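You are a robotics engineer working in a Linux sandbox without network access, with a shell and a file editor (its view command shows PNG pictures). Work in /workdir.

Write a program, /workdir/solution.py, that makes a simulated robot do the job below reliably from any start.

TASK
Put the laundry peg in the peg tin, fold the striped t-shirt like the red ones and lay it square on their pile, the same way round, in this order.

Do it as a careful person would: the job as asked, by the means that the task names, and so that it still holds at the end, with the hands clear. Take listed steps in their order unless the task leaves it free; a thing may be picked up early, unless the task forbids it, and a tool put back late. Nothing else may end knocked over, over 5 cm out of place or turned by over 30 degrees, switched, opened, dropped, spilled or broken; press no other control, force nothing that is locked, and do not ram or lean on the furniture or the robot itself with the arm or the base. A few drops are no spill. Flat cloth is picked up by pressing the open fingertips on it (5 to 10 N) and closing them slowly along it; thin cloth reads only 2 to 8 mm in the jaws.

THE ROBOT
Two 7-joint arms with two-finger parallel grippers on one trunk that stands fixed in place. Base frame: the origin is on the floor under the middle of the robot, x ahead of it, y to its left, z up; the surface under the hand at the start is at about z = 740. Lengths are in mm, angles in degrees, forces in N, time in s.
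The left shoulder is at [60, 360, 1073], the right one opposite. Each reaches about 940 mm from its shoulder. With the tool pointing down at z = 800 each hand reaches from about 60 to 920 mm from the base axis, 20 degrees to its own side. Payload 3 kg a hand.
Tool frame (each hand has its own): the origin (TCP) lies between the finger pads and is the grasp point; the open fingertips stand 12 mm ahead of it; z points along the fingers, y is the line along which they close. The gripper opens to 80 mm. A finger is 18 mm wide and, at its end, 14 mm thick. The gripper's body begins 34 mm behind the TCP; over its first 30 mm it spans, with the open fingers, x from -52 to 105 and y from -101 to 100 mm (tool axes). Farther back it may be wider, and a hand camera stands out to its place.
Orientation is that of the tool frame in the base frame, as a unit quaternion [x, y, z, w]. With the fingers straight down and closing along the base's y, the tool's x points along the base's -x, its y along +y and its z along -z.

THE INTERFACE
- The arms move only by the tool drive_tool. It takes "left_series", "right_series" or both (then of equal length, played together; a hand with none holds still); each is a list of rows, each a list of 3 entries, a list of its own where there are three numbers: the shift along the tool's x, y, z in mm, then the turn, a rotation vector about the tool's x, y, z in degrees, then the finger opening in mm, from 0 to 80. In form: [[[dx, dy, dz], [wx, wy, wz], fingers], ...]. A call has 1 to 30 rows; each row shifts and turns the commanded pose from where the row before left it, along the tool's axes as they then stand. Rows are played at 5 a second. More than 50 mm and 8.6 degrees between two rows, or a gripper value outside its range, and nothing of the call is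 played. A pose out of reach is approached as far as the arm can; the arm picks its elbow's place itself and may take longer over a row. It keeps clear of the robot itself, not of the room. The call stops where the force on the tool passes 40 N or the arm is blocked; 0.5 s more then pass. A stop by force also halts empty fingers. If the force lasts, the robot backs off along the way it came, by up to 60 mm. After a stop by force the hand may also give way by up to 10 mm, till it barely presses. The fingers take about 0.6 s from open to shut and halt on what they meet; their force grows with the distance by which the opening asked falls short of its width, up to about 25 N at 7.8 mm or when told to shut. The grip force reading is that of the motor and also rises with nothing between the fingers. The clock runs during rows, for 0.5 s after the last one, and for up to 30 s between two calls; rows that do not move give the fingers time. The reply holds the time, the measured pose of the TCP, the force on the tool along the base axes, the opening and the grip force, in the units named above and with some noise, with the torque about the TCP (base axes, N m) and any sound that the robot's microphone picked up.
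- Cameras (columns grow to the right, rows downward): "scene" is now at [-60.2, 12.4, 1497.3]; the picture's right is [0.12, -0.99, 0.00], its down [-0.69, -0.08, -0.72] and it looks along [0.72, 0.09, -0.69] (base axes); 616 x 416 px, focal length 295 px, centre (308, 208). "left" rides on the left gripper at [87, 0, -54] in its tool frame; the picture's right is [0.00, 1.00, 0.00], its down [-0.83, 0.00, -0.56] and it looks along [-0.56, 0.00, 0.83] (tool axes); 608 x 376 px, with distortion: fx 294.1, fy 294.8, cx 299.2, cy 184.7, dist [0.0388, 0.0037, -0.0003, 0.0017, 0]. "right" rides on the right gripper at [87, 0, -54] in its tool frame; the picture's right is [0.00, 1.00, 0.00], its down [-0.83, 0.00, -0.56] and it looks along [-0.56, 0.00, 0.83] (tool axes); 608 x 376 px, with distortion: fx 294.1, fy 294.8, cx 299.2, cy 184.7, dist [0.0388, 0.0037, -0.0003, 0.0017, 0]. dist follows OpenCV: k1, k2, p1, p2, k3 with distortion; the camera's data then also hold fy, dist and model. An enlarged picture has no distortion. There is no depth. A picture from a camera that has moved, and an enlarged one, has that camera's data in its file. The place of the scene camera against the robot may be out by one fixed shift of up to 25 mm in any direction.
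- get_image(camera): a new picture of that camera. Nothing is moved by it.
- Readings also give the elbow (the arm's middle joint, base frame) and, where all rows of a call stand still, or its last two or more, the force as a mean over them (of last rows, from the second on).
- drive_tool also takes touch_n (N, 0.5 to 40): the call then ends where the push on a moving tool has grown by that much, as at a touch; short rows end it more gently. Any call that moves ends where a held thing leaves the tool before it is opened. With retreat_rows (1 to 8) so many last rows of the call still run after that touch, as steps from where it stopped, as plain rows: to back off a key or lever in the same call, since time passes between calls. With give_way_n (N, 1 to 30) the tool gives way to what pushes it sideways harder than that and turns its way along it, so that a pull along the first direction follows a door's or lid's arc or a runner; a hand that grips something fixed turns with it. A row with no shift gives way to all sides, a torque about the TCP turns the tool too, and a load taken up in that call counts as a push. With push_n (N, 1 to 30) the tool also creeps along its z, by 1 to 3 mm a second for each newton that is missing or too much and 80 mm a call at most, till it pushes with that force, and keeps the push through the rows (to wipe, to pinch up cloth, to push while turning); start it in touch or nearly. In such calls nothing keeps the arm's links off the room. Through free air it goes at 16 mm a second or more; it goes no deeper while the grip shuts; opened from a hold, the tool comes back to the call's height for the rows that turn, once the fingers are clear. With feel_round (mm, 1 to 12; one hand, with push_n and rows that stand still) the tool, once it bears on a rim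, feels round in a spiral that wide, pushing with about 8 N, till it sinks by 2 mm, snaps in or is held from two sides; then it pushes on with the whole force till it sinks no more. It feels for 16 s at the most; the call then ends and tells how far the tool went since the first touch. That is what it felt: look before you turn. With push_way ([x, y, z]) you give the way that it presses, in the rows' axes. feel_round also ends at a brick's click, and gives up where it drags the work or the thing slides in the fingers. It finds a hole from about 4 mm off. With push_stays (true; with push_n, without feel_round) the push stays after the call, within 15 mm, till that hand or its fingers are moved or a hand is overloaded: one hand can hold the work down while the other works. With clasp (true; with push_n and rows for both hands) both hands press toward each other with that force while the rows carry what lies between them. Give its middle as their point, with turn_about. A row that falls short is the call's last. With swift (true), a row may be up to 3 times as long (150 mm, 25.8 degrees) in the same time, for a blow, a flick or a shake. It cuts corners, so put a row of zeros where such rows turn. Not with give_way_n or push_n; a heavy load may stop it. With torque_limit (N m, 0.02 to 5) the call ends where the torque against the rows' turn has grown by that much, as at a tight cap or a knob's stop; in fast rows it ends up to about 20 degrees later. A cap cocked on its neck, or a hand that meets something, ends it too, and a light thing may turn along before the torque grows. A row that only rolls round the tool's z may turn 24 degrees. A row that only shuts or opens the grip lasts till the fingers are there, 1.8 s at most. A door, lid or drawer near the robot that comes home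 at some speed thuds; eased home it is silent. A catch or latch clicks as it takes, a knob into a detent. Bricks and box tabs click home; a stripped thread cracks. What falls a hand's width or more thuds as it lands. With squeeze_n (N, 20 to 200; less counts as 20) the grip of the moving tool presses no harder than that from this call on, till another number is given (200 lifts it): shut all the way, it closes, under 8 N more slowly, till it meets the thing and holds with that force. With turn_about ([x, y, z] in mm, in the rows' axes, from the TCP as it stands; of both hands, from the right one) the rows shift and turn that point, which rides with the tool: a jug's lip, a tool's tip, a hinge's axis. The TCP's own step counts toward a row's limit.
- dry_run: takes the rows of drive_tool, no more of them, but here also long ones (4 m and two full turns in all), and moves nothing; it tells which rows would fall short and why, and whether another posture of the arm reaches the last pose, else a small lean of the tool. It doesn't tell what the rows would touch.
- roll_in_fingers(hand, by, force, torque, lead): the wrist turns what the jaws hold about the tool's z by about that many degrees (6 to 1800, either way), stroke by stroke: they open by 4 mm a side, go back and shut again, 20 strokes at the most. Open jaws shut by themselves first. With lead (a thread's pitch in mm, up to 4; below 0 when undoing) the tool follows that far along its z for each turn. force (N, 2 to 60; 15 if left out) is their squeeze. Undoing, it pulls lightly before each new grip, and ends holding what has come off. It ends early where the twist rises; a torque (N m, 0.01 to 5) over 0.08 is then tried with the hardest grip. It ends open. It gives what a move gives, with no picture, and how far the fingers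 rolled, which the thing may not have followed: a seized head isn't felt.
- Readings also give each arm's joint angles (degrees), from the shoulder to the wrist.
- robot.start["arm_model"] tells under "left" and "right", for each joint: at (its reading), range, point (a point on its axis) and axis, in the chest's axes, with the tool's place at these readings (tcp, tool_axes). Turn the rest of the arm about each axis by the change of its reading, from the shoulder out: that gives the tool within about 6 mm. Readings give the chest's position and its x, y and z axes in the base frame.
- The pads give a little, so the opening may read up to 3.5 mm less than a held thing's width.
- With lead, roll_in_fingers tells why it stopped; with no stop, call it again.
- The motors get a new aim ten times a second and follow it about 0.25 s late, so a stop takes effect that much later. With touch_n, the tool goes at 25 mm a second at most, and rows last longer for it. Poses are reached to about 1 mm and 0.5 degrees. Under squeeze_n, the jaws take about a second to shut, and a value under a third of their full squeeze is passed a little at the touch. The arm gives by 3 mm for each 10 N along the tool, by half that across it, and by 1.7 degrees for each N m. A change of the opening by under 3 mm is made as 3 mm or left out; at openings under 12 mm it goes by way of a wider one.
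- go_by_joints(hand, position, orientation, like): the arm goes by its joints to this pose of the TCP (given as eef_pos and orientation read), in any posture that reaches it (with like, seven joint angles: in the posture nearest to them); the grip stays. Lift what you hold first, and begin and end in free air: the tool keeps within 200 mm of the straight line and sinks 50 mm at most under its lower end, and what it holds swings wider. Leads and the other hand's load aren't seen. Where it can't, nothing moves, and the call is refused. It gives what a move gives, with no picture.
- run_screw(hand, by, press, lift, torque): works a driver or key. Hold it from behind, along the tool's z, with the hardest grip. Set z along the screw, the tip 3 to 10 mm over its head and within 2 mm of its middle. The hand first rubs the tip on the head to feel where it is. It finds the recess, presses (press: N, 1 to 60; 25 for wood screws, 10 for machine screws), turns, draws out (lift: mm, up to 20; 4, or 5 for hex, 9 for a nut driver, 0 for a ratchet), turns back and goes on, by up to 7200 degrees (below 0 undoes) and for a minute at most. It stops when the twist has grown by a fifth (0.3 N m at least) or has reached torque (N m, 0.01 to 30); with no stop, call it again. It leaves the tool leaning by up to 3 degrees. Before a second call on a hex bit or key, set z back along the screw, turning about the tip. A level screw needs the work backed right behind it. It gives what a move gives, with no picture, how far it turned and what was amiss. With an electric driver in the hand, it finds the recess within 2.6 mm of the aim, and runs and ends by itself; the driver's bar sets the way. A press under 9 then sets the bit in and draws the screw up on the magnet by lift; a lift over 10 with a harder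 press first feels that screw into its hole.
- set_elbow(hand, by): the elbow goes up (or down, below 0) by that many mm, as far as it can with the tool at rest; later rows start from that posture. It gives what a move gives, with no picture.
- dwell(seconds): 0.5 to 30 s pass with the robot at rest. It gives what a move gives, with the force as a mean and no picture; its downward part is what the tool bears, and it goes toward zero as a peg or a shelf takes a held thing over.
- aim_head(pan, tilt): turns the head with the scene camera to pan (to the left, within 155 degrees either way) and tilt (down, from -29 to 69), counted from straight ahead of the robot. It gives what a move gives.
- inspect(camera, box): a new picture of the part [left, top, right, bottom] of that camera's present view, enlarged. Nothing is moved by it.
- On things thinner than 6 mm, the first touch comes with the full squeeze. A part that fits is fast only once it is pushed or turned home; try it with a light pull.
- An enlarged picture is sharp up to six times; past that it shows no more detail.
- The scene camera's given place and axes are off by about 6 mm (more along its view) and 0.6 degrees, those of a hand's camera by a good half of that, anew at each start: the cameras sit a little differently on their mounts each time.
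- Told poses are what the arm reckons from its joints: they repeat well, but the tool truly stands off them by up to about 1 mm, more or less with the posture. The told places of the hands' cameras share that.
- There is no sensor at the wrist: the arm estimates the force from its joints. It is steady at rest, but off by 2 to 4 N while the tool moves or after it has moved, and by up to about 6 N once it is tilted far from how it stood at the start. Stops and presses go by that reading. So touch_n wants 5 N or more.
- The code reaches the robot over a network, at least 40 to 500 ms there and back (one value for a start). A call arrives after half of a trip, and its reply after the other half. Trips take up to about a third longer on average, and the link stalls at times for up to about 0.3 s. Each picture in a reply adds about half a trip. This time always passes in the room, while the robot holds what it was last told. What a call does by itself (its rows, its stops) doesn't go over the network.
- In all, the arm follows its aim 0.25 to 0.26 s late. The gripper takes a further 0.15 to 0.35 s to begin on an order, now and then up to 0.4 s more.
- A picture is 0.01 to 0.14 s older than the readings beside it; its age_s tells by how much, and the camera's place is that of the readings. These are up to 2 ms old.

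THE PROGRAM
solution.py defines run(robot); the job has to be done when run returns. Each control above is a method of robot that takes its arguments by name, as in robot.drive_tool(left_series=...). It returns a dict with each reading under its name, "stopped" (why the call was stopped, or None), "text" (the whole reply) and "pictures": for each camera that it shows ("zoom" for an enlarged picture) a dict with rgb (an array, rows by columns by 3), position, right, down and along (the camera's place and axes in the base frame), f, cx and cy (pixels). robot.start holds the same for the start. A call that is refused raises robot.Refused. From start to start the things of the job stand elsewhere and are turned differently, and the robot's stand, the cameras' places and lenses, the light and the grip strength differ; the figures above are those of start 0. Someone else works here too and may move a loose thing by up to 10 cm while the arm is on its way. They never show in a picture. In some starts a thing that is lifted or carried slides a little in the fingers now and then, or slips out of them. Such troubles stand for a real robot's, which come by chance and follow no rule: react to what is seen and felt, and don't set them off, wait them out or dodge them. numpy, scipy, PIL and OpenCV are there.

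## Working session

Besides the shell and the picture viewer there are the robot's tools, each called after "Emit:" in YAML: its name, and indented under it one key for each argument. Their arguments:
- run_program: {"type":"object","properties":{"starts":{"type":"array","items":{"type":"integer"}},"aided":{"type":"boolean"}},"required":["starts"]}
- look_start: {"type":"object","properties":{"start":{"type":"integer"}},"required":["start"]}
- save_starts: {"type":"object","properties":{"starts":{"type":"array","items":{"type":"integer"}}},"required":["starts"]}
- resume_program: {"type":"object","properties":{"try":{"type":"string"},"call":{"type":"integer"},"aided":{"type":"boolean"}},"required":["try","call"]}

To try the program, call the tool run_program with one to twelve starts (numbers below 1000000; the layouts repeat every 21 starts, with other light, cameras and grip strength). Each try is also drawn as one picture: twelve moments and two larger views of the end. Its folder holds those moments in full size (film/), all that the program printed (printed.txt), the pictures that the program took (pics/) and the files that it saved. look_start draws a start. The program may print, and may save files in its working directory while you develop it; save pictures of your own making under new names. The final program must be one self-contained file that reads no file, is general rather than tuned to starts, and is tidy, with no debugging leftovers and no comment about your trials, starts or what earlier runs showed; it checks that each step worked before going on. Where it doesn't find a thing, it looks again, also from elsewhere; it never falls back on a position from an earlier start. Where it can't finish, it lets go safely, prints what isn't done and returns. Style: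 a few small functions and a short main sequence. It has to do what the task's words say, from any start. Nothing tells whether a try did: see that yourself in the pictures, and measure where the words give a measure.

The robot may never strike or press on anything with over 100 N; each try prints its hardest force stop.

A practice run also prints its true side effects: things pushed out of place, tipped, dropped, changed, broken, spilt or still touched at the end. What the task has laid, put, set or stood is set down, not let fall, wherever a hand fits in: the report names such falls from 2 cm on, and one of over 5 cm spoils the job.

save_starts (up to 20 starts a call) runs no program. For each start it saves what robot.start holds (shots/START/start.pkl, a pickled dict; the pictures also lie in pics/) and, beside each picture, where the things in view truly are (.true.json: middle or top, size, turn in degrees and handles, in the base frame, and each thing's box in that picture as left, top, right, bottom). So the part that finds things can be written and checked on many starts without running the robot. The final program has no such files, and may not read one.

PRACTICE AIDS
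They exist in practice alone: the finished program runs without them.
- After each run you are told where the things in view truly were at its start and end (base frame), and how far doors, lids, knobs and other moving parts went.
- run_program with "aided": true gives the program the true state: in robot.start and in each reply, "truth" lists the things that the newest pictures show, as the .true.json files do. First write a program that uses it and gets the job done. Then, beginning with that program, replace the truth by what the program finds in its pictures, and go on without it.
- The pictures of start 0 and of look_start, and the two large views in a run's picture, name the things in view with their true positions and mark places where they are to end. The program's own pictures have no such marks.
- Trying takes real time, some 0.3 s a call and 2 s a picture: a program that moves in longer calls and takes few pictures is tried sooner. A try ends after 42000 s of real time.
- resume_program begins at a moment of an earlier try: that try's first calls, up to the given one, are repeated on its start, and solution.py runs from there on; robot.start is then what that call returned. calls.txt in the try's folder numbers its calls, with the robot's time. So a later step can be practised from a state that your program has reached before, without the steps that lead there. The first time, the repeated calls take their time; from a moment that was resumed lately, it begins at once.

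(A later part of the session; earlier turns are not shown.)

```bash
cd /workdir; cat src/c_move.py
```

```text
# ---------------------------------------------------------------- moving

Aim = namedtuple('Aim', 'place turn opening', defaults=[None])


def shoulder(hand):
    return np.array([60.0, 360.0 * SIDE[hand], 1073.0])


def outward(hand, place):
    return heading(np.asarray(place)[:2] - shoulder(hand)[:2])


def tilt(lean, toward):
    return Rotation.from_rotvec(lean * np.append(way(toward - 90), 0), degrees=True)


def upright(yaw, lean=0.0, toward=0.0):
    """Fingers down and closing across the heading yaw, then leant with their tips toward another heading."""
    return tilt(lean, toward) * Rotation.from_euler('z', yaw, degrees=True) * Rotation.from_quat([0, 1, 0, 0])


def stretch(hand, aim):
    """How far the wrist is from the shoulder; the arm is straight at about 715."""
    fingers = aim.turn.apply([0, 0, 1])
    d = aim.place - 207 * fingers - shoulder(hand)
    return np.hypot(d @ fingers, np.linalg.norm(d - (d @ fingers) * fingers) - 88)


def first_in_reach(hand, aims, limit):
    aims = list(aims)
    return next((a for a in aims if stretch(hand, a) < limit), None) or min(aims, key=lambda a: stretch(hand, a))


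def in_air(hand, place, yaw, opening=None, most=75):
    """The hand at this place, leaning outward no more than the reach asks for."""
    place = np.array(place, float)
    return first_in_reach(hand, (Aim(place, upright(yaw, lean, outward(hand, place)), opening)
                                 for lean in range(0, most + 1, 3)), 690)


def on_table(hand, spot, yaw):
    """The hand with both fingertips level on the table: it turns off the yaw asked if leaning isn't enough."""
    place, out = np.append(spot, TABLE + TIPS), outward(hand, spot)
    yaws = [out + np.clip(wrap(yaw - out), -limit, limit) for limit in range(180, -1, -10)]
    return first_in_reach(hand, (Aim(place, upright(yaw, lean, yaw + np.clip(wrap(out - yaw), -10, 10)))
                                 for yaw in yaws for lean in range(0, 21, 2)), 704)


def side_by_side(far, places):
    """Both hands close together, leaning away from each other; the far one has its camera toward the other."""
    near = OTHER[far]
    axis = heading(places[far] - places[near])
    duck = np.clip((places[near][2] - 830) / 5, 0, 15)          # the near wrist has to pass under the far arm
    leans = {far: [(apart, 0) for apart in range(-20, 0, 2)] + [(0, lean) for lean in range(0, 76, 2)],
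             near: [(20, lean) for lean in np.arange(duck, 76, 2)]}
    return {hand: first_in_reach(hand, (Aim(places[hand], tilt(lean, outward(hand, places[hand])) * upright(yaw, apart, yaw))
                                        for apart, lean in leans[hand]), 702)
            for hand, yaw in ((far, axis), (near, axis + 30 * SIDE[far]))}


def farthest_x(hand, y, radius):
    return shoulder(hand)[0] + np.sqrt(radius ** 2 - (y - shoulder(hand)[1]) ** 2)


def raised(aim, by, opening=None):
    return Aim(aim.place + [0, 0, by], aim.turn, opening)


def looking_at(hand, spot, height, yaw=0.0):
    """The hand with its camera this high over the table and looking down at the spot."""
    def aim(lean):
        turn = upright(yaw, -lean, yaw)
        ray = turn.apply([-0.40, 0, 0.92])
        return Aim(np.append(spot, TABLE) + ray * height / ray[2] - turn.apply(CAMERA), turn, 80)
    return first_in_reach(hand, map(aim, np.arange(min(15, (height - 170) / 20), -31, -3)), 690)


SHUTTING = [(1.0,), (0.35, 0.65, 1.0)]


class Arms:
    def __init__(self, robot):
        self.robot, self.readings = robot, dict(robot.start)
        self.opening = {hand: 80.0 for hand in SIDE}
        self.camera = robot.start['pictures']['scene']

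    def call(self, control, **arguments):
        reply = getattr(self.robot, control)(**arguments)
        self.readings.update(reply)
        return reply

    def now(self, hand):
        return Aim(np.array(self.readings[hand + '_eef_pos']), Rotation.from_quat(self.readings[hand + '_orientation']))

    def width(self, hand):
        return self.readings[hand + '_width']

    def holds(self, hand):
        return self.opening[hand] == 0 and self.width(hand) > 0.9 and self.readings[hand + '_grasp_force'] > 1.2

    def late(self):
        return self.readings['time_s'] > PATIENCE

    def holding(self):
        return [hand for hand in SIDE if self.holds(hand)]

    def move(self, paths, step=47.0, rest=0, **options):
        """Take the hands together through their aims. Returns whether a touch that was asked for ended it."""
        paths = {hand: [path] if isinstance(path, Aim) else path for hand, path in paths.items()}
        at, rows = {hand: self.now(hand) for hand in paths}, {hand: [] for hand in paths}
        swing = 17.0 if step > 50 else 8.4
        for leg in range(max(map(len, paths.values()))):
            to = {hand: path[min(leg, len(path) - 1)] for hand, path in paths.items()}
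            shift = {hand: to[hand].place - at[hand].place for hand in paths}
            turn = {hand: (at[hand].turn.inv() * to[hand].turn).as_rotvec(degrees=True) for hand in paths}
            count = int(max(max(np.linalg.norm(shift[h]) / step, np.linalg.norm(turn[h]) / swing) for h in paths)) + 1
            for hand in paths:
                if to[hand].opening is not None:
                    self.opening[hand] = float(to[hand].opening)
                for row in range(count):
                    axes = at[hand].turn * Rotation.from_rotvec(turn[hand] * row / count, degrees=True)
                    rows[hand].append([axes.inv().apply(shift[hand] / count).tolist(),
                                       (turn[hand] / count).tolist(), self.opening[hand]])
            at = to
        for hand in paths:
            rows[hand] += [[[0, 0, 0], [0, 0, 0], self.opening[hand]]] * rest
        if step > 50:
            options['swift'] = True
        for first in range(0, len(rows[next(iter(rows))]), 30):
            stopped = self.call('drive_tool', **{h + '_series': r[first:first + 30] for h, r in rows.items()},
                                **options)['stopped']
            if stopped and 'touch_n' in options and 'asked' in stopped:
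                return True
            if stopped:
                raise (Slip if 'held thing left' in stopped else Trouble)(stopped)
        return False

    def travel(self, paths):
        """A brisk move through free air."""
        self.move(paths, step=95.0, rest=1)

    def carry(self, paths, **options):
        """A move that checks that every hand that was shut still holds something afterwards."""
        touched = self.move(paths, **options)
        if any(self.opening[hand] == 0 and not self.holds(hand) for hand in paths):
            raise Slip('it slipped out of the fingers')
        return touched

    def pinch(self, aims, opening, height=10, inward=None):
        """Press the open fingertips on cloth that is this high at most, and shut them along it.

        At an edge, the finger that is farther inward stays where it is. A hand that misses tries once more.
        """
        inward = {hand: np.append(inward[hand] if inward else (0, 0), 0) for hand in aims}
        for approach, shares in zip(((65, 65, 25, 0), (20, 20, 0)), SHUTTING):
            self.move({hand: [raised(aim, height + z, opening) for z in approach] for hand, aim in aims.items()}, step=95)
            paths = {hand: [self.now(hand)] * (3 + int(height / 2.6)) for hand in aims}
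            for hand, path in paths.items():
                path += [Aim(path[0].place + share * opening / 2 * inward[hand], path[0].turn, (1 - share) * opening)
                         for share in shares]
            self.move(paths, push_n=7)
            aims = {hand: aim._replace(place=aim.place + 4 * inward[hand]) for hand, aim in aims.items() if not self.holds(hand)}
            opening += 10
            if not aims:
                return
        raise Slip('the fingers took no cloth')

    def unwind(self, hand, aim):
        """Go there with the elbow up again, if it has drifted to where it gets in the other arm's way."""
        if np.abs(self.readings[hand + '_joint angles'][2:5:2]).max() > 25:
            try:
                self.call('go_by_joints', hand=hand, position=aim.place.tolist(), orientation=aim.turn.as_quat().tolist(),
                          like=[-26, -35, 0, 150, 0, 60, -26])
            except self.robot.Refused:
                pass

    def picture(self, camera):
        return self.call('get_image', camera=camera)['pictures'][camera]

    def turn_head(self, pan, tilt):
        self.call('aim_head', pan=pan, tilt=tilt)
        self.camera = self.picture('scene')

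    def scene(self, corners):
        """The scene camera's enlarged picture of the room between these points."""
        col, row = project(self.camera, corners)
        rows, cols = self.camera['rgb'].shape[:2]
        box = np.clip([col.min(), row.min(), col.max(), row.max()], 0, [cols, rows] * 2)
        return self.call('inspect', camera='scene', box=box.astype(int).tolist())['pictures']['zoom']
```

```bash
cd /workdir; sed -n 1,330p src/d_job.py
```

```text
# ---------------------------------------------------------------- the table

class Table:
    """Where things are: the near edge, the tin, the pile and the free stretch between them."""

    def __init__(self, arms):
        self.tin = self.pile = self.home = None
        park(arms)
        for pan in (0, -25, 25):
            arms.turn_head(pan, 44)
            view = survey(arms)
            self.tin = self.tin or find_box(view, view.blue, 125, 85)
            self.pile = self.pile or find_box(view, view.red, *FOLDED)
            if self.tin and self.pile:
                break
        else:
            raise Trouble('the tin or the pile is not in view')
        if pan:
            arms.turn_head(0, 44)
        self.edge = find_edge(view) + 35
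        self.middle = self.free_middle()
        self.edge = find_edge(look_down(arms, self))

    def free_middle(self, wish=0.0):
        """The y nearest to the one wished for that leaves room for the shirt on both sides."""
        lean = np.radians(self.pile.angle)
        low = self.pile.centre[1] + 115 * abs(np.sin(lean)) + 95 * abs(np.cos(lean)) + 225
        high = self.tin.centre[1] - 45 - 228
        return float(np.clip(wish, low, high)) if low < high else (low + high) / 2

    @property
    def near_hand(self):
        return 'left' if self.middle > 0 else 'right'


def park(arms):
    aims = {hand: in_air(hand, [380, 520 * SIDE[hand], 1100], 0, 80) for hand in SIDE}
    arms.travel(aims)
    for hand, aim in aims.items():
        arms.unwind(hand, aim)


def aside(table, hand, opening=80):
    return in_air(hand, [470, np.clip(table.middle + 450 * SIDE[hand], -520, 520), 1020], -45 * SIDE[hand], opening)


def survey(arms):
    picture = arms.scene([[x, y, TABLE] for x in (470, 1050) for y in (-760, 620)])
    return View(picture, (440, -800), (1080, 620), TABLE + 15, 2.5)


def look_at(arms, hand, spot, height, level, yaw=0.0, half=(220, 240), others=None):
    arms.travel({hand: looking_at(hand, spot, height, yaw), **(others or {})})
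    return View(arms.picture(hand), np.subtract(spot, half), np.add(spot, half), level, 2.0 if height > 260 else 1.5)


def look_down(arms, table, height=530, level=TABLE + 5):
    """The whole free stretch from above."""
    hand = table.near_hand
    return look_at(arms, hand, (table.edge + 0.32 * height, table.middle), height, level, half=(0.6 * height, 400),
                   others={OTHER[hand]: aside(table, OTHER[hand])})


def rise(arms, hands, by=110):
    """Let go and take the hands straight up."""
    arms.move({hand: [raised(arms.now(hand), 0, min(80, arms.width(hand) + 28)), raised(arms.now(hand), by)]
               for hand in hands})


def let_go(arms, table):
    """Bring whatever is still held down on the free stretch, and open."""
    held = arms.holding()
    free = [hand for hand in SIDE if hand not in held]
    if free:
        rise(arms, free, 60)
        arms.travel({hand: aside(table, hand) for hand in free})
    if held:
        apart = 110 * (len(held) - 1)
        spots = {hand: [table.edge + 140, table.middle + apart * SIDE[hand]] for hand in held}
        heights = (max(900, arms.now(held[0]).place[2]), TABLE + 60)
        arms.move({hand: [in_air(hand, spots[hand] + [z], -60 * SIDE[hand]) for z in heights] for hand in held})
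        rise(arms, held)


# ---------------------------------------------------------------- the peg

def along(hand, box):
    """The yaw at which the fingers close across the box's length."""
    out = outward(hand, box.centre)
    return out + wrap(box.angle - out, 180)


def free_spot(view, table):
    """A place on the table that both hands reach, well clear of everything."""
    room = distance_to(view, morph(larger_things(view), cv2.MORPH_OPEN, 3))
    spots = view.points(view.x > table.edge + 45)
    reach = np.maximum(*(np.linalg.norm(spots - shoulder(hand)[:2], axis=1) + 15 * SIDE[hand] for hand in SIDE))
    return spots[np.argmax(np.minimum(view.at(room, spots), 120) - 0.05 * reach - 999 * (reach > 775))]


def pick_peg(arms, table, hand, peg):
    """Returns False, with the peg untouched, if the fingers would land on the shirt."""
    for height in (290, 170):
        view = look_at(arms, hand, peg.centre, height, TABLE + 12, along(hand, peg),
                       others={OTHER[hand]: aside(table, OTHER[hand])})
        peg = find_peg(view)
        if peg is None:
            raise Trouble('the peg is not where it was')
    if view.at(distance_to(view, larger_things(view) & view.cloth), peg.centre + np.outer([-30, 30], way(peg.angle + 90))).min() < 10:
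        return False
    grasp = in_air(hand, np.append(peg.centre, TABLE + TIPS + 4), along(hand, peg), most=18)
    arms.move({hand: raised(grasp, 28, 46)})
    arms.move({hand: grasp}, touch_n=8)
    arms.carry({hand: [raised(arms.now(hand), 0, 0), raised(grasp, 30), raised(grasp, 115)]})
    return True


def set_peg_down(arms, hand, spot, floor, yaw):
    aim = in_air(hand, np.append(spot, floor + TIPS + 4), yaw, most=9)
    arms.carry({hand: raised(aim, 40)})
    arms.carry({hand: aim}, touch_n=6)
    arms.move({hand: [raised(arms.now(hand), 0, arms.width(hand) + 14), raised(aim, 100)]})


def peg_in_tin(arms, table):
    view = look_at(arms, 'left', table.tin.centre, 220, TABLE + 14, along('left', table.tin))
    tin = find_box(view, view.blue, 125, 85)
    if tin is None:
        return False
    table.tin = tin
    inside = morph(view.hull(view.blue | (np.hypot(view.x - tin.centre[0], view.y - tin.centre[1]) < 45)),
                   cv2.MORPH_ERODE, view.size(12))
    return morph(inside & ~view.blue, cv2.MORPH_OPEN, view.size(6)).sum() * view.res ** 2 > 450


def bring_peg_to_tin(arms, table):
    hand = 'left'
    for height in (130, 60):
        yaw = along(hand, table.tin)
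        arms.carry({hand: in_air(hand, np.append(table.tin.centre - 0.4 * height * way(yaw), TABLE + 50 + height), yaw)},
                   rest=1)
        view = View(arms.picture(hand), table.tin.centre - 220, table.tin.centre + 220, TABLE + 33, 1.5)
        table.tin = find_box(view, view.blue, 125, 85) or table.tin
    set_peg_down(arms, hand, table.tin.centre, TABLE + 4, along(hand, table.tin))


def put_peg_in_tin(arms, table):
    """Only the left hand reaches the tin: the right one brings it a peg that lies too far off."""
    for attempt in range(7):
        try:
            park(arms)
            view = survey(arms)
            peg = find_peg(view) or find_peg(look_down(arms, table))
            if peg is None and peg_in_tin(arms, table):
                return
            hand = 'left' if peg and np.linalg.norm(peg.centre - shoulder('left')[:2]) < 775 else 'right'
            if peg is None or not pick_peg(arms, table, hand, peg):
                move_shirt(arms, table, table.middle + (120 if attempt % 2 == 0 else -100))
            elif hand == 'right':
                spot = free_spot(view, table)
                arms.carry({hand: in_air(hand, np.append(spot, TABLE + 130), 60)})
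                set_peg_down(arms, hand, spot, TABLE, 60)
            else:
                bring_peg_to_tin(arms, table)
                if peg_in_tin(arms, table):
                    return
        except Trouble as trouble:
            print('peg:', trouble)
            let_go(arms, table)
    raise Trouble('the peg is not in the tin')


def move_shirt(arms, table, y):
    """Lift the shirt off whatever it covers, and let it down in a heap at this y."""
    hand, x = pinch_corner(arms, table), table.edge + 165
    places = [arms.now(hand).place + [0, 0, 200], [x, y, 1270], [x, y, TABLE + 70]]
    arms.carry({hand: [in_air(hand, place, facing(hand)) for place in places]})
    rise(arms, [hand])


# ---------------------------------------------------------------- opening the shirt

def facing(hand):
    """The yaw at which two hands hold a sheet between them, their cameras outward."""
    return -90.0 * SIDE[hand]


def pinch_corner(arms, table):
    """Take the shirt by the corner that sticks out at its near left."""
    view = look_down(arms, table)
    clear_of_tin = np.hypot(view.x - table.tin.centre[0], view.y - table.tin.centre[1]) > 115
    tip = farthest_tip(view.points(view.shirt(clear_of_tin)), way(120), 36)
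    hand = 'right' if np.linalg.norm(tip - shoulder('right')[:2]) < 805 else 'left'
    on_pile = np.linalg.norm(tip - table.pile.centre) < 190
    arms.travel({OTHER[hand]: aside(table, OTHER[hand])})
    arms.pinch({hand: on_table(hand, tip, 30 if hand == 'right' else -60)}, 36, height=60 if on_pile else 20)
    return hand


def take_far_corner(arms, table, keeper):
    """Let the shirt hang from one hand, draw it out on the table, and pinch the trailing corner with the other."""
    hand, side, x = OTHER[keeper], SIDE[keeper], table.edge + 135
    places = [np.append(arms.now(keeper).place[:2], max(arms.now(keeper).place[2], TABLE + 145)),
              [x, table.middle - 60 * side, 1300]]
    arms.carry({keeper: [in_air(keeper, place, facing(keeper)) for place in places], hand: aside(table, hand)}, step=70)
    places = [[x, table.middle - 150 * side, 1270], [x, table.middle + 270 * side, 885]]
    arms.carry({keeper: [in_air(keeper, place, facing(keeper)) for place in places]})
    view = look_at(arms, hand, (x, table.middle - 50 * side), 340, TABLE + 5, facing(hand), half=(200, 290))
    tip = farthest_tip(view.points(view.shirt()), [0, -side], 30)
    arms.pinch({hand: on_table(hand, tip, facing(hand))}, 32)


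def sheet(table, x, height, span):
    return {hand: in_air(hand, [x, table.middle + SIDE[hand] * span / 2, TABLE + height], facing(hand)) for hand in SIDE}


def span_of(arms):
    return np.linalg.norm(arms.now('left').place - arms.now('right').place)


def hang_taut(arms, table):
    """Lift the shirt with both hands, draw it taut and see how it hangs."""
    x, height = table.edge + 150, 475
    aims = sheet(table, x, height, max(span_of(arms) - 5, 270))
    arms.carry({hand: [raised(arms.now(hand), 70), aim] for hand, aim in aims.items()})
    arms.carry(sheet(table, x, height, 560), step=10, touch_n=5)
    span = span_of(arms)
    low, high = (TABLE, table.middle - span / 2 - 100), (TABLE + height - 20, table.middle + span / 2 + 100)
    picture = arms.scene([[x, y, z] for z in (low[0], high[0] + 60) for y in (low[1], high[1])])
    return Hang(View(picture, low, high, x, 2.5, upright=True), arms.now('left').place, span)


TAKES = [('hem', (148, 7), (0.7, -0.7), 0),             # places on the rim to move a hand to: the part, its (u, v),
         ('sleeve', (186, 358), (0.57, 0.82), 0),       # the way out of the cloth, and how much worse it serves
         ('sleeve', (140, 384), (0.43, 0.9), 30),
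         ('sleeve', (100, 399), (0.36, 0.93), 70)]


def nearest_grip(own):
    """Which part of the shirt this (u, v) is nearest to, on which side, and how near."""
    side = np.sign(own[0]) or 1.0
    gaps = {part: np.linalg.norm(own * [side, 1] - grip) for part, grip in GRIPS.items()}
    part = min(gaps, key=gaps.get)
    return part, side, gaps[part]


def sleeve_hand(hang):
    """The hand that has the sleeve, if the shirt hangs by a sleeve and the hem corner on the same side."""
    parts, sides, gaps = zip(*map(nearest_grip, hang.ends))
    near = [gap < 80 or (abs(u) > 75 and v > 360) for gap, (u, v) in zip(gaps, hang.ends)]
    if parts[0] != parts[1] and sides[0] == sides[1] and all(near):
        return 'left' if parts[0] == 'sleeve' else 'right'
    return None


def next_grip(hang):
    """The hand that keeps its hold, and the free-hanging (s, d) for the other, with the way out of the cloth there."""
    options = []
    ring = 20 * way(np.arange(0, 360, 45)).T
    for keeper, at in (('left', 0), ('right', hang.span)):
        kept, kept_side, gap = nearest_grip(hang.grips[keeper])
        for (part, own, out, worse), side in ((take, side) for take in TAKES for side in (1, -1)):
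            place, beyond = (hang.place((own + mm * np.array(out)) * [side, 1]) for mm in (0, 20))
            if place[1] > 130 and abs(place[0] - at) > 130 and hang.layers(place + ring).max() < 2:
                cost = worse + (gap if kept == 'hem' else 30 + 3 * gap) + 150 * (part == kept or side != kept_side)
                options.append((cost, keeper, place, beyond - place))
    return min(options, key=lambda option: option[0])[1:] if options else None


def regrip(arms, table, hang, keeper, place, out):
    """Lay the hanging part on the table, trailing toward the robot, and move one hand to this place on it."""
    hand, span = OTHER[keeper], hang.span - 25
    x = min(table.edge + max(hang.depth, place[1] + 30), *(farthest_x(h, table.middle + SIDE[h] * span / 2, 860) for h in SIDE))
    start, end = sheet(table, x - hang.depth - 25, hang.depth + 25, span), sheet(table, x, 85, span)
    arms.carry({h: [start[h], end[h]] for h in SIDE})
    rise(arms, [hand], 60)
    expected = np.array([x + 45 - place[1], table.middle + span * (0.5 - place[0] / hang.span)])
    view = look_at(arms, hand, (table.edge + 110, expected[1]), 340, TABLE + 5, facing(hand), half=(190, 260))
    spot = farthest_tip(view.points(view.shirt()), -out[::-1], 34, expected)
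    spot[0] = max(spot[0], table.edge + 22)
    arms.pinch({hand: on_table(hand, spot, heading(arms.now(keeper).place[:2] - spot))}, 32)


def change_grip(arms, table, hang):
    """Move one hand to a better place on the shirt, or just let it go if none is in sight."""
    choice = next_grip(hang) if hang.misfit < MISFIT else None
    if choice:
        regrip(arms, table, hang, *choice)
    else:
        keeper = min(SIDE, key=lambda hand: nearest_grip(hang.grips[hand])[2] if hang.misfit < MISFIT else arms.width(hand))
        arms.move({OTHER[keeper]: raised(arms.now(OTHER[keeper]), 0, 40)}, rest=2)


def hold_one_side(arms, table):
    """Take the shirt up and change grips till it hangs by one side. Returns how it hangs and the number of changes."""
    changes = 0
    while not arms.late():
        held = arms.holding()
        try:
            if not held:
                pinch_corner(arms, table)
            elif len(held) == 1:
                take_far_corner(arms, table, held[0])
            else:
                hang = hang_taut(arms, table)
                if hang.misfit < MISFIT and sleeve_hand(hang):
                    return hang, changes
                change_grip(arms, table, hang)
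        except Slip:
            free_empty_hands(arms)
        changes += 1
    raise Trouble('the shirt does not come to lie flat')


def free_empty_hands(arms):
    empty = [hand for hand in SIDE if not arms.holds(hand)]
    if empty:
        rise(arms, empty, 70)


# ---------------------------------------------------------------- folding

def in_turn(*aims):
    return {hand: [both[hand] for both in aims] for hand in aims[0]}


def fold_over(arms, creases, reaches, height, pose):
    """Carry the held edge over the crease and let go. For each hand: a point of the crease, and the way on from it."""
    def aims(ahead, up, beyond=0, lift=0, opening=None):
        places = {hand: np.append(creases[hand] + ahead * reach + beyond * unit(reach),
```

```bash
cd /workdir; sed -n 330,620p src/d_job.py; cat dev/x.py dev/wrap.py dev/names.py dev/short.py dev/story.py
```

```text
        places = {hand: np.append(creases[hand] + ahead * reach + beyond * unit(reach),
                                  TABLE + TIPS + height + up * np.linalg.norm(reach) + lift) for hand, reach in reaches.items()}
        return {hand: aim._replace(opening=opening) for hand, aim in pose(places, up == 0).items()}
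    short = -0.8 * height
    gap = 17 + max(map(arms.width, SIDE))
    arms.carry(in_turn(aims(-1, 0.03), aims(-0.6, 0.52), aims(0, 0.8), aims(0.55, 0.55), aims(1, 0, short, 4)), step=35)
    arms.move(in_turn(*[aims(1, 0, short, 0, gap)] * 3, aims(1, 0, short + 26), aims(1, 0, short + 34, 100)), step=35)


def fold_side(arms, lie, grips, side):
    """Fold the side that is held at these (u, v) over onto the shirt."""
    inward, turn = -side * lie.axes[0], wrap(lie.angle - 90, 180)

    def pose(places, down):
        return {hand: Aim(place, upright(facing(hand) + turn, -14, heading(inward))) if down
                else in_air(hand, place, facing(hand) + turn, most=20) for hand, place in places.items()}
    fold_over(arms, {hand: lie.place([side * CREASE, v]) for hand, (_, v) in grips.items()},
              {hand: (u - CREASE) * inward for hand, (u, _) in grips.items()}, 14, pose)


JAW = 40.0                         # the opening for taking an edge


def lay_across(arms, table, hang, exact):
    """Lay the shirt down toward the robot and fold the side that is held back over it."""
    sleeve = sleeve_hand(hang)
    side, hem = SIDE[sleeve], OTHER[sleeve]
    u = {hand: GRIPS[part][0] if exact else np.clip(abs(hang.grips[hand][0]), 120, CORNERS[part][0] - 20)
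         for hand, part in ((hem, 'hem'), (sleeve, 'sleeve'))}
    run = np.sqrt((span_of(arms) - 14) ** 2 - (u[sleeve] - u[hem]) ** 2)
    grips = {hem: (u[hem], GRIPS['hem'][1]), sleeve: (u[sleeve], GRIPS['hem'][1] + run)}
    y = table.free_middle(30 * side - 20) - side * LENGTH / 2
    far = min(farthest_x(hand, y + side * v, 895) for hand, (_, v) in grips.items())
    x = min(table.edge + CREASE + 20, far - 240,
            farthest_x(sleeve, y + side * GRIPS['sleeve'][1], 832) - GRIPS['sleeve'][0] - JAW / 2)
    lie, paths = Lie((x, y), 90 * side), {}
    for hand, (u, v) in grips.items():
        end = np.append(lie.place([-lie.far * (u - 6), v]), TABLE + TIPS + 20)
        top = np.array([min(far, x + 285), end[1], TABLE + TIPS + 262 + u])
        paths[hand] = [in_air(hand, place, facing(hand)) for place in (top, top, top, (top + end) / 2, end)]
    arms.carry(paths)
    fold_side(arms, lie, grips, -lie.far)
    return lie


def pinch_far_side(arms, lies):
    """Take the far edge by the sleeve and by the hem. Returns the part that each hand has."""
    sleeve = 'left' if lies['sleeve'].axes[1, 1] > 0 else 'right'
    parts, aims, inward = {sleeve: 'sleeve', OTHER[sleeve]: 'hem'}, {}, {}
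    for hand, part in parts.items():
        lie, (u, v) = lies[part], GRIPS[part]
        aims[hand] = on_table(hand, lie.place([lie.far * (u + JAW / 2), v]), facing(hand) + wrap(lie.angle - 90, 180))
        inward[hand] = -lie.far * lie.axes[0]
    arms.pinch(aims, JAW, inward=inward)
    return parts


def lies_true(lie, lies):
    """Whether the far corners are where the near crease says they should be."""
    hem, sleeve = (lie.own(lies[part].place(corner * [lie.far, 1])) * [lie.far, 1] - corner for part, corner in CORNERS.items())
    return np.all(np.abs(hem) < [30, 35]) and np.all(np.abs(sleeve + [9, 10]) < [36, 50])


def fold_sides(arms, table):
    """Turn the shirt over till it lies flat on its front, and fold both sides in. Returns the collar's heading."""
    while True:
        hang, changes = hold_one_side(arms, table)
        exact = changes == 0 and max(nearest_grip(own)[2] for own in hang.ends) < 50
        try:
            guess = lay_across(arms, table, hang, exact)
            view = look_down(arms, table)
            mask = view.shirt()
            lies = {part: corner_lie(view.points(mask), guess, part) for part in CORNERS}
            flat = flatness(view, mask, lies)
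            if flat < 0.22:
                continue
            lie, crooked = near_crease(view.points(mask), guess)
            parts = pinch_far_side(arms, lies)
            if exact and hang.front and flat > 0.55 and crooked < 16 and lies_true(lie, lies):
                grips = {hand: (abs(lie.own(arms.now(hand).place[:2])[0]), 1.025 * GRIPS[part][1] - 4) for hand, part in parts.items()}
                fold_side(arms, lie, grips, lie.far)
                return lie.angle
        except Slip:
            free_empty_hands(arms)


def pinch_right_end(arms, points, box, far, inset, height):
    """Take both corners of the folded shirt's right end, this far in. Returns where each hand then is."""
    lie, spots = Lie(box.centre, 90 + wrap(box.angle - 90, 180)), {}
    u, v = lie.own(points).T
    for hand, across in ((far, APART / 2), (OTHER[far], -APART / 2)):
        end = v[np.abs(u - across + 8 * np.sign(across)) < 14].min(initial=25 - box.length / 2)
        spots[hand] = lie.place([across, end + inset])
    opening = inset + 15
    aims = side_by_side(far, {hand: np.append(spot - opening / 2 * lie.axes[1], TABLE + TIPS) for hand, spot in spots.items()})
    park(arms)
    arms.travel({hand: raised(aim._replace(place=aim.place + [0, 130 * SIDE[hand], 0]), 130) for hand, aim in aims.items()})
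    arms.pinch(aims, opening, height, dict.fromkeys(SIDE, lie.axes[1]))
    return spots


def fold_in_half(arms, table, angle):
    """Fold the right half of the strip onto the left one. Returns whether the collar half is then on top."""
    view = look_down(arms, table, 480, TABLE + 8)
    points = view.points(view.shirt())
    strip = outline_of(points, angle)
    if strip.length < 385 or abs(strip.width - FOLDED[1]) > 30:
        raise Trouble('the sides are not folded neatly')
    collar_on_top, leftward = way(angle)[1] < 0, way(90 + wrap(strip.angle - 90, 180))
    spots = pinch_right_end(arms, points, strip, 'right', 30, 13)
    crease = strip.centre + (strip.length / 2 - (FOLDED[0] + 2 if collar_on_top else FOLDED[0] - 16)) * way(strip.angle)
    reaches = {hand: (crease - spot) @ leftward * leftward for hand, spot in spots.items()}
    fold_over(arms, {hand: spots[hand] + reaches[hand] for hand in SIDE}, reaches, 22,
              lambda places, down: side_by_side('right', places))
    return collar_on_top


# ---------------------------------------------------------------- stacking

def look_at_pile(arms, table, level):
    return look_at(arms, 'right', table.pile.centre, 400, level, half=(260, 280), others={'left': aside(table, 'left')})


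def find_pile(arms, table, covered=False):
    """See where the pile stands now. Its angle is the heading of its collar end."""
    for _ in range(2):
        view = look_at_pile(arms, table, TABLE + 34)
        box = find_box(view, view.footprint(view.red | (covered and view.shirt()), 24), *FOLDED)
        if box:
            collar = table.pile.angle + wrap(box.angle - table.pile.angle, 90) if table.home else collar_heading(view, box)
            table.pile = Box(box.centre + ((FOLDED[0] - box.length) / 2 + 2) * way(wrap(collar, 180)), *FOLDED, collar)
            return table.pile
        park(arms)
        view = survey(arms)
        box = find_box(view, view.red | (covered and view.shirt()), *FOLDED)
        table.pile = table.pile._replace(centre=(box or table.pile).centre)
    raise Trouble('the pile is not in view')


def draw_pile_near(arms, table, spot):
    """Press the open fingertips on the pile and draw it over the table to where both hands reach it."""
    table.home = table.home or find_pile(arms, table)
    for _ in range(3):
        yaw = wrap(table.pile.angle, 180)
        start, end = on_table('right', table.pile.centre, yaw), on_table('right', spot, 10)
        arms.travel({'right': [raised(start, PILE_TOP - TABLE + z, 80) for z in (100, 30, 4)]})
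        for _ in range(5):
            arms.move({'right': [arms.now('right')] * 5}, push_n=9)
            if arms.readings['right_contact_force'][2] > 5:
                break
        arms.move({'right': [arms.now('right')] * 3}, push_n=16)
        table.pile = table.pile._replace(centre=spot, angle=table.pile.angle + 10 - yaw)
        arms.move({'right': raised(end, arms.now('right').place[2] - end.place[2])}, step=14, push_n=16)
        rise(arms, ['right'])
        if np.linalg.norm(find_pile(arms, table).centre - spot) < 35:
            return
    raise Trouble('the pile does not come within reach of both hands')


PUSH = (20, 8, 70, dict(touch_n=15))


def push_pile(arms, pile, side, distance, turn):
    """Push the pile along an arc with both fingertips at its foot; side is the push's heading against the pile's.

    Each stroke rises a little, so that the fingers don't wedge the pile against the table.
    """
    def pile_at(done):
        angle = turn * done / distance
        return pile._replace(centre=pile.centre + done * way(pile.angle + side + angle / 2), angle=pile.angle + angle)

    def aim(done, back, up=0):
        toward = pile_at(done).angle + side
        spot = pile_at(done).centre - (FOLDED[int(side % 180 != 0)] / 2 + 12 + back) * way(toward)
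        return Aim(np.append(spot, TABLE + PUSH[0] + up), upright(toward, 18, toward), 80)
    arms.travel({'right': [Aim(aim(0, 30, 150).place, upright(45)), aim(0, 30, 120), aim(0, 30, 45)]})
    done, stops = 0.0, 0
    if not arms.move({'right': aim(0, 28)}, touch_n=12):
        while done < distance - 5 and stops < 4:
            stroke = [aim(done, 5), aim(min(done + PUSH[2], distance), 0, PUSH[1])]
            stops += arms.move({'right': stroke}, step=12, **PUSH[3])
            done = min(np.linspace(done, distance, 60), key=lambda d: np.linalg.norm(aim(d, 0).place - arms.now('right').place))
    arms.travel({'right': [aim(done, 30, 10), aim(done, 35, 120), Aim(aim(done, 35, 150).place, upright(45))]})
    return pile_at(done)


def push_pile_home(arms, table, covered):
    """Push the pile back to its place: once from its side and once from its end, which share the turn."""
    for _ in range(3):
        pile, home = table.pile, table.home
        turn, share = wrap(home.angle - pile.angle), 0.5
        if np.linalg.norm(home.centre - pile.centre) < 30 and abs(turn) < 18:
            return
        for _ in range(6):
            ways = way(pile.angle + np.array([share * turn / 2 - 90, (1 + share) * turn / 2]))
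            across, ahead = np.linalg.solve(ways, home.centre - pile.centre)
            share = abs(across) / (abs(across) + abs(ahead) + 1)
        for side, distance, part in ((-90, across, share), (0, ahead, 1 - share)):
            if abs(distance) > 12:
                table.pile = push_pile(arms, table.pile, side + 180 * (distance < 0), abs(distance), part * turn)
        find_pile(arms, table, covered)
    raise Trouble('the pile is not back in its place')


def carry_to_pile(arms, points, packet, pile, collar_on_top):
    """Lift the folded shirt by its crease, turn its collar half the pile's way and draw it down onto the pile."""
    far, inset = 'right' if collar_on_top == (abs(wrap(pile.angle)) < 90) else 'left', 26
    spots = pinch_right_end(arms, points, packet, far, inset, 19)
    start, axis = (spots['left'] + spots['right']) / 2, heading(spots[far] - spots[OTHER[far]])
    end = pile.centre + (inset - 4 - packet.length / 2) * way(pile.angle)
    across, hang = wrap(pile.angle, 180) + 90 * SIDE[far], packet.length - inset

    def aims(middle, axis, z):
        return side_by_side(far, {hand: np.append(middle + half * way(axis), z + TIPS)
                                  for hand, half in ((far, APART / 2), (OTHER[far], -APART / 2))})

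    def over(run, up, lean=0, opening=None):
        return {hand: Aim(aim.place, tilt(lean, pile.angle) * aim.turn, opening)
                for hand, aim in aims(end + run * way(pile.angle), across, PILE_TOP + up).items()}
    top, turn = end + (hang + 25) * way(pile.angle), wrap(across - axis)
    arms.carry(in_turn(aims(start + [0, 30], axis, TABLE + 100), aims(start + [0, 30], axis + 0.25 * turn, TABLE + 195),
                       aims(0.75 * start + 0.25 * top, axis + 0.55 * turn, PILE_TOP + hang + 25),
                       over(hang + 25, hang + 22)), step=30, rest=3)
    arms.carry(in_turn(over(hang - 8, hang - 25), over(hang / 2, hang / 2 - 8), over(35, 36, 12), over(0, 18, 20)), step=28)
    gap = 20 + max(map(arms.width, SIDE))
    arms.move(in_turn(*[over(-9, 16, 20, gap)] * 3, over(-24, 60, 20), over(-30, 130)), step=35)
    arms.travel({hand: Aim(arms.now(hand).place + [0, 130 * SIDE[hand], 60], arms.now(hand).turn) for hand in SIDE})
    park(arms)


def lay_on_pile(arms, table, collar_on_top):
    view = look_down(arms, table, 400, TABLE + 16)
    packet = outline_of(view.points(view.shirt()), 90)
    if abs(packet.length - FOLDED[0]) > 35 or abs(packet.width - FOLDED[1]) > 35:
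        raise Trouble('the shirt is not folded neatly')
    draw_pile_near(arms, table, np.array([min(table.edge + 122, 650), min(-240, packet.centre[1] - packet.length / 2 - 175)]))
    view = look_at(arms, 'left', packet.centre, 400, TABLE + 16, others={'right': aside(table, 'right')})
    points = view.points(view.shirt())
    carry_to_pile(arms, points, outline_of(points, 90), table.pile, collar_on_top)


def lies_square(arms, table):
    view = look_at_pile(arms, table, PILE_TOP + 14)
    points = view.points(view.footprint(view.shirt(), 12))
    return overhang(outline_of(points, table.pile.angle), table.pile) < 27


def covers_pile(arms, table):
    view = look_at_pile(arms, table, PILE_TOP)
    own = Lie(table.pile.centre, table.pile.angle).own(view.points(morph(view.cloth, cv2.MORPH_OPEN, view.size(10))))
    return np.all(np.abs(own) < np.add(FOLDED[::-1], 60) / 2, axis=1).sum() * view.res ** 2 > 600


def fold_and_stack(arms, table):
    done = False
    while not done and not arms.late():
        try:
            lay_on_pile(arms, table, fold_in_half(arms, table, fold_sides(arms, table)))
            done = lies_square(arms, table)
        except Trouble as trouble:
            print('shirt:', trouble)
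            let_go(arms, table)
        if table.home:
            covered = done or covers_pile(arms, table)
            if covered and not done and not arms.late():
                move_shirt(arms, table, table.middle + 80)
                covered = False
                find_pile(arms, table)
            push_pile_home(arms, table, covered)
    if not done:
        raise Trouble('the shirt does not lie neatly folded on the pile')


def run(robot):
    arms = Arms(robot)
    try:
        table = Table(arms)
        put_peg_in_tin(arms, table)
        table.middle = table.free_middle()
        fold_and_stack(arms, table)
    except Trouble as trouble:
        print('Not done:', trouble)
    park(arms)

import os, time
_N = int(os.getcwd().split('start')[-1].split('_')[0]) if 'start' in os.getcwd() else 0
REAL = 7000
def snap(arms, corners, name):
    cv2.imwrite(f"v{_S['n']:02d}z_{name}{_S['calls']}.png", arms.scene(corners)['rgb'][..., ::-1])
_carry = Arms.carry
def _peeking(self, paths, **options):
    r = _carry(self, paths, **options)
    if _S.get('where') in ('carry_to_pile', 'fold_in_half'):
        p = self.now('right').place
        snap(self, [p + [0, y, z] for y in (-180, 330) for z in (-300, 60)], 'peek')
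    return r
Arms.carry = _peeking
_fold_in_half = fold_in_half
def fold_in_half(*a):
    global REAL
    REAL = max(REAL, min(9300, time.time() - _T0 + 2300))
    return _fold_in_half(*a)
if _N % 2: SHUTTING = [(0.35, 0.65, 1.0)] * 2
def reds():
    return [(np.round(t['centre'][:2]).astype(int).tolist(), int(wrap(t['yaw'] + 90, 180))) for t in _S['truth'] or [] if t['name'].startswith('folded')]
_fold_and_stack = fold_and_stack
def fold_and_stack(arms, table):
    global PUSH
    keep = PUSH
    try:
        for PUSH in [(20, 0, 300, dict(touch_n=15)), keep][::1 if _N % 4 < 2 else -1]:
            draw_pile_near(arms, table, np.array([min(table.edge + 122, 650), min(-330, table.pile.centre[1] + 40)]))
            push_pile_home(arms, table, False)
            print('push', PUSH[:3], np.round(np.hstack(table.home)), np.round(np.hstack(table.pile)), reds())
    except Trouble as trouble:
        print('pile test:', trouble)
    PUSH, table.home = keep, None
    _fold_and_stack(arms, table)


# ================= development logging =================
import os, time, pickle, functools, traceback
_LOG = open('log.txt', 'w'); _T0 = time.time(); _S = {'n': 0, 'calls': 0, 't': 0.0, 'truth': None, 'depth': 0}
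START = int(os.getcwd().split('start')[-1].split('_')[0]) if 'start' in os.getcwd() else 0
class TimeUp(BaseException): pass
def _f(x):
    if isinstance(x, (Arms, Table, View)): return '.'
    if isinstance(x, Hang): return f'Hang(span {x.span:.0f} mis {x.misfit:.2f} {x.ends.round().astype(int).tolist()} depth {x.depth:.0f} front {x.front})'
    if isinstance(x, Lie): return f'Lie({_f(x.origin)},{x.angle:.1f})'
    if isinstance(x, Aim): return f'Aim({_f(x.place)})'
    if isinstance(x, np.ndarray): return str(np.round(x.astype(float), 1).tolist()) if x.size < 9 else '[..]'
    if isinstance(x, (float, np.floating)): return f'{x:.2f}'
    if isinstance(x, (tuple, list)): return '(' + ','.join(map(_f, x)) + ')'
    if isinstance(x, dict): return '{' + ','.join(f'{k[0]}:{_f(v)}' for k, v in x.items()) + '}'
    return str(x)
def log(*a): print('  ' * _S['depth'] + ' '.join(map(_f, a)), file=_LOG, flush=True)
_call = Arms.call
def _logged_call(self, control, **kw):
    if _S['t'] > globals().get('LIMIT', 1e9) or time.time() - _T0 > globals().get('REAL', 1e9): raise TimeUp()
    r = _call(self, control, **kw); _S['calls'] += 1; _S['t'] = r.get('time_s', _S['t'])
    if control in ('get_image', 'inspect'):
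        _S['truth'] = r.get('truth'); _S['pic'] = next(iter(r['pictures'].values()))
        for t in r.get('truth') or []:
            if t['name'].startswith('striped'): log('  truth', t['centre'], t.get('own_corners'), 'neck', t.get('neck'), 'open', t.get('lies_open'), 'top', t.get('top_z'), {k + ' ': v for k, v in t.items() if k not in ('name', 'centre', 'own_corners', 'neck', 'lies_open', 'top_z', 'box')})
    else:
        hs = [h for h in SIDE if h + '_series' in kw]
        log(f"#{_S['calls']} t{r['time_s']} r{time.time() - _T0:.0f}", *[k for k in kw if 'series' not in k], *[f"{h[0].upper()}{np.round(r[h + '_eef_pos']).astype(int).tolist()} F{np.round(r[h + '_contact_force']).astype(int).tolist()} w{r[h + '_width']} g{r[h + '_grasp_force']:.0f} q{np.round(r[h + '_joint angles']).astype(int).tolist()}".replace(', ', ',') for h in hs], r['stopped'] or '')
    return r
Arms.call = _logged_call
_move = Arms.move
def _checked_move(self, paths, *a, **k):
    r = _move(self, paths, *a, **k)
    for h, p in paths.items():
        p = p if isinstance(p, Aim) else p[-1]; n = self.now(h)
        d, t = np.linalg.norm(p.place - n.place), np.degrees((p.turn.inv() * n.turn).magnitude())
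        if not r and 'push_n' not in k and (d > 8 or t > 5): log('SHORT', h, round(d), round(t), p.place)
    return r
Arms.move = _checked_move
_vinit = View.__init__
def _logged_view(self, picture, *a, **k):
    _S['n'] += 1; self.n = _S['n']; name = f"v{_S['n']:02d}_{_S.get('where', '')}"; self.name = name
    pickle.dump((picture, a, k, _S['truth']), open(name + '.pkl', 'wb')); log('  view', name)
    _vinit(self, picture, *a, **k)
    cv2.imwrite(name + '.png', self.rgb[::-1, ::-1, ::-1])
View.__init__ = _logged_view
def _traced(name, where=True):
    fn = globals()[name]
    @functools.wraps(fn)
    def g(*a, **k):
        old = _S.get('where', '')
        if where: log('>', name, *a); _S['where'] = name; _S['depth'] += 1
        try: r = fn(*a, **k)
        except Trouble as e: log('! ', name, e); raise
        finally:
            if where: _S['depth'] -= 1; _S['where'] = old
        if r is not None: log('<', name, r)
        return r
    globals()[name] = g
for _n in TRACE_STEPS.split():
    if _n in globals(): _traced(_n)
for _n in TRACE_VALUES.split():
    if _n in globals(): _traced(_n, False)
_run = run
def run(robot):
    try: (globals().get('dev_run') or _run)(robot)
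    except TimeUp: log('TIME UP'); print('TIME UP')
    except Exception: log(traceback.format_exc()); print(traceback.format_exc()[-600:])
    print('sim time', _S['t'])

TRACE_STEPS = '''put_peg_in_tin pick_peg set_peg_down peg_in_tin bring_peg_to_tin move_shirt pinch_corner take_far_corner hang_taut regrip lay_across fold_side pinch_far_side fold_sides fold_in_half find_pile lay_on_pile let_go pinch_right_end draw_pile_near push_pile push_pile_home carry_to_pile lies_square covers_pile'''
TRACE_VALUES = '''find_peg free_spot find_box find_edge flatness outline_of next_grip sleeve_hand near_crease overhang lies_true collar_heading'''
import sys,re
for line in open(sys.argv[1]):
    s=line.rstrip()
    if len(sys.argv)<3: s=re.sub(r' q\[.*?\]','',s)
    s=re.sub(r'\.00','',s); s=re.sub(r'stopped in row (\d+) \((\w+) hand\): (the \w+ \w+ \w+ \w+ \w+).*',r'STOP\1 \2 \3',s)
    s=re.sub(r' r\d+ ',' ',s); s=s.replace(', ',',').replace('swift','sw')
    s=re.sub(r'^ +',lambda m:' '*(len(m.group())//2),s)
    print(s[:230])
import sys,re
for path in sys.argv[1:]:
    print('=====',path)
    t='0'; started=False; v=''; w=''
    for line in open(path+'/log.txt'):
        s=line.strip()
        m=re.match(r'#(\d+) t([\d.]+)',s)
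        if m: t=f'#{m[1]}/{float(m[2]):.0f}'; w=' '.join(a+'/'+b for a,b in re.findall(r' w([\d.]+) g(\d+)',s))
        if s.startswith('view'): v=s.split()[1][:3]
        if s.startswith('> pinch_corner'): started=True
        if not started: continue
        s=re.sub(r'\.00','',s).replace(', ',',')
        if s.startswith('< hang_taut'): print(' ',t,v,s[17:-1].replace('front False','b').replace('front True','F').replace('span ','').replace('mis ','').replace('depth ','d'),w)
        elif s.startswith('> regrip'): print(' ',t,'regrip keep',s.split(')')[-1].split('[')[0])
        elif s.startswith('> lay_across'): print(' ',t,'LAY',s.split()[-1])
        elif re.match('> (take_far|pinch_corner|fold_in_half|lay_on_pile|carry_to|move_shirt|let_go)',s): print(' ',t,s[2:].replace('. ','')[:30])
        elif re.match('< (flatness|near_crease|lies_true|outline_of|overhang|find_pile|covers|lies_sq)',s): print(' ',t,v,s[2:])
        elif s.startswith('< pinch_far_side'): print(' ',t,'pinched',w)
        elif s.startswith('!') and 'fold_sides' not in s: print(' ',t,'!!!!',s[3:70],w)
```

```bash
cd /workdir; ls runs | tail -14; python3 dev/story.py runs/*022*start26* runs/*022*start29* runs/*022*start42* runs/*022*start43* 2>&1 | cut -c1-170
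```

```text
021_start124
021_start125
022_start26
022_start29
022_start42
022_start43
022_start44
022_start45
022_start46
022_start49
022_start51
022_start55
022_start57
022_start59
===== runs/022_start26
  #93/154 pinch_corner .
  #99/163 take_far_corner right
  #107/182 v23 425 0.41 [[241,310],[-109,207]] d236 b 3.4/45 3.1/45
  #107/182 regrip keep  left 
  #116/201 v25 358 0.24 [[156,385],[117,24]] d362 F 3.4/45 3.1/45
  #116/201 LAY False
  #121/214 v26 flatness 0.77
  #121/214 v26 near_crease (Lie([652.6,-296.0],86.4),57.72)
  #126/220 !!!! pinch_far_side the fingers took no cloth 50.4/0 49.6/0
  #127/222 pinch_corner .
  #132/232 take_far_corner right
  #140/254 v29 519 0.17 [[154,-6],[-200,292]] d264 b 3.9/5 2.5/45
  #140/254 regrip keep  left 
  #149/273 v31 387 0.18 [[154,6],[160,378]] d404 F 3.9/5 1.7/45
  #149/273 LAY False
  #154/286 v32 flatness 0.86
  #154/286 v32 near_crease (Lie([670.6,125.7],-89.3),5.09)
  #157/291 pinched 2.5/45 2.8/45
  #159/296 v33 349 0.08 [[160,-6],[191,321]] d404 b 2.5/45 2.5/45
  #159/296 LAY True
  #164/309 v34 flatness 1
  #164/309 v34 near_crease (Lie([668.1,135.0],-90.9),1.52)
  #167/315 pinched 2.5/45 2.5/12
  #169/320 v35 374 0.14 [[130,0],[148,378]] d418 F 2.5/45 2.5/11
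  #169/320 LAY True
  #174/332 v36 flatness 0.98
  #174/332 v36 near_crease (Lie([667.6,119.7],-89.5),4.28)
  #177/337 pinched 2.2/45 2.8/45
  #177/337 v36 lies_true True
  #179/342 fold_in_half -89.46
  #180/345 v37 outline_of ([655.1,-96.2],421.75,180.89,-95.96)
  #187/361 !!!! pinch_right_end the fingers took no cloth 0.0/34
  #187/361 !!!! fold_in_half the fingers took no cloth 0.0/34
  #187/361 let_go .
  #191/370 pinch_corner .
  #196/378 take_far_corner right
  #204/398 v40 466 0.39 [[187,341],[-60,24]] d278 F 4.5/45 3.1/45
  #204/398 regrip keep  right 
  #213/419 v42 356 0.24 [[148,342],[87,44]] d348 b 4.2/9 3.1/45
  #213/419 LAY False
  #218/431 v43 flatness 0.78
  #218/431 v43 near_crease (Lie([660.7,-288.8],90.0),0)
  #223/438 !!!! pinch_far_side the fingers took no cloth 49.8/0 50.1/0
  #224/441 pinch_corner .
===== runs/022_start29
  #94/156 pinch_corner .
  #102/179 take_far_corner right
  #110/198 v23 365 0.34 [[178,348],[-92,133]] d278 b 3.8/43 2.2/43
  #112/200 take_far_corner left
  #120/226 v25 522 0.30 [[193,329],[-142,-6]] d278 b 3.8/43 4.3/15
  #120/226 regrip keep  right 
  #129/251 v27 374 0.22 [[227,352],[166,-6]] d446 b 3.5/43 4.3/15
  #129/251 LAY False
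  #134/265 v28 flatness 0.91
  #134/265 v28 near_crease (Lie([610.9,-315.5],89.0),6.48)
  #139/275 !!!! pinch_far_side the fingers took no cloth 15.9/0
  #140/276 take_far_corner right
  #148/301 v30 506 0.35 [[162,391],[-130,30]] d278 b 2.4/19 2.4/43
  #148/301 regrip keep  right 
  #157/323 v32 351 0.29 [[187,347],[-173,367]] d432 b 1.9/13 2.4/43
  #157/323 regrip keep  left 
  #166/348 v34 517 0.33 [[143,-6],[-188,337]] d278 b 1.9/13 1.9/19
  #166/348 regrip keep  left 
===== runs/022_start42
  #63/133 pinch_corner .
  #69/146 take_far_corner left
  #77/172 v16 388 0.13 [[165,131],[-155,349]] d292 b 2.2/35 6.4/15
  #77/172 regrip keep  right 
  #86/193 v18 372 0.12 [[148,0],[150,367]] d376 b 2.5/42 6.4/14
  #86/193 LAY False
  #91/207 v19 flatness 1
  #91/207 v19 near_crease (Lie([645.0,228.7],-90.9),8.37)
  #94/214 pinched 2.0/42 1.0/1
  #95/217 !!!! hang_taut it slipped out of the fingers 2.0/42 0.6/0
  #96/218 take_far_corner left
  #104/246 v21 529 0.29 [[149,6],[-167,343]] d236 b 2.0/42 4.3/10
  #104/246 regrip keep  left 
  #113/267 v23 396 0.19 [[148,-6],[172,354]] d404 F 2.0/42 2.8/42
  #113/267 LAY False
  #118/281 v24 flatness 0.96
  #118/281 v24 near_crease (Lie([651.2,217.8],-93.3),7.45)
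  #123/292 !!!! pinch_far_side the fingers took no cloth 0.0/0
  #124/294 take_far_corner left
  #132/320 !!!! hang_taut it slipped out of the fingers 1.7/42 0.0/32
  #133/322 take_far_corner left
  #141/346 v27 551 0.32 [[160,12],[-234,342]] d264 b 1.6/41 2.5/42
  #141/346 regrip keep  left 
  #150/368 v29 384 0.25 [[111,-6],[172,360]] d418 b 1.6/42 2.0/43
  #150/368 LAY False
===== runs/022_start43
  #94/181 pinch_corner .
  #100/196 take_far_corner right
  #108/219 !!!! hang_taut stopped in row 7 (right hand): the held thing left the to 4.7/24 0.0/15
  #109/221 take_far_corner left
  #117/249 v24 512 0.23 [[248,303],[-255,335]] d320 b 4.7/24 3.9/8
  #117/249 regrip keep  right 
  #126/276 v26 559 0.34 [[160,-6],[-228,348]] d278 b 2.3/4 3.9/9
  #126/276 regrip keep  left 
  #135/301 !!!! hang_taut it slipped out of the fingers 1.2/0 2.3/6
  #136/303 take_far_corner right
  #144/331 v29 525 0.32 [[149,-6],[-216,318]] d292 b 3.1/3 2.0/6
  #144/331 regrip keep  left 
  #153/356 v31 398 0.35 [[166,-6],[149,396]] d404 F 3.1/3 2.0/7
  #153/356 LAY False
  #158/370 v32 flatness 0.25
  #158/370 v32 near_crease (Lie([624.0,126.1],-88.7),6.63)
  #161/376 pinched 2.7/24 2.7/24
  #163/382 v33 369 0.19 [[166,-6],[209,328]] d418 b 2.3/24 2.7/24
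  #163/382 LAY True
  #168/396 v34 flatness 0.98
  #168/396 v34 near_crease (Lie([613.7,149.4],-90.3),3.44)
  #171/402 pinched 2.3/24 4.7/11
  #173/407 v35 375 0.22 [[148,0],[193,359]] d446 F 2.3/24 3.9/24
  #173/407 LAY True
```

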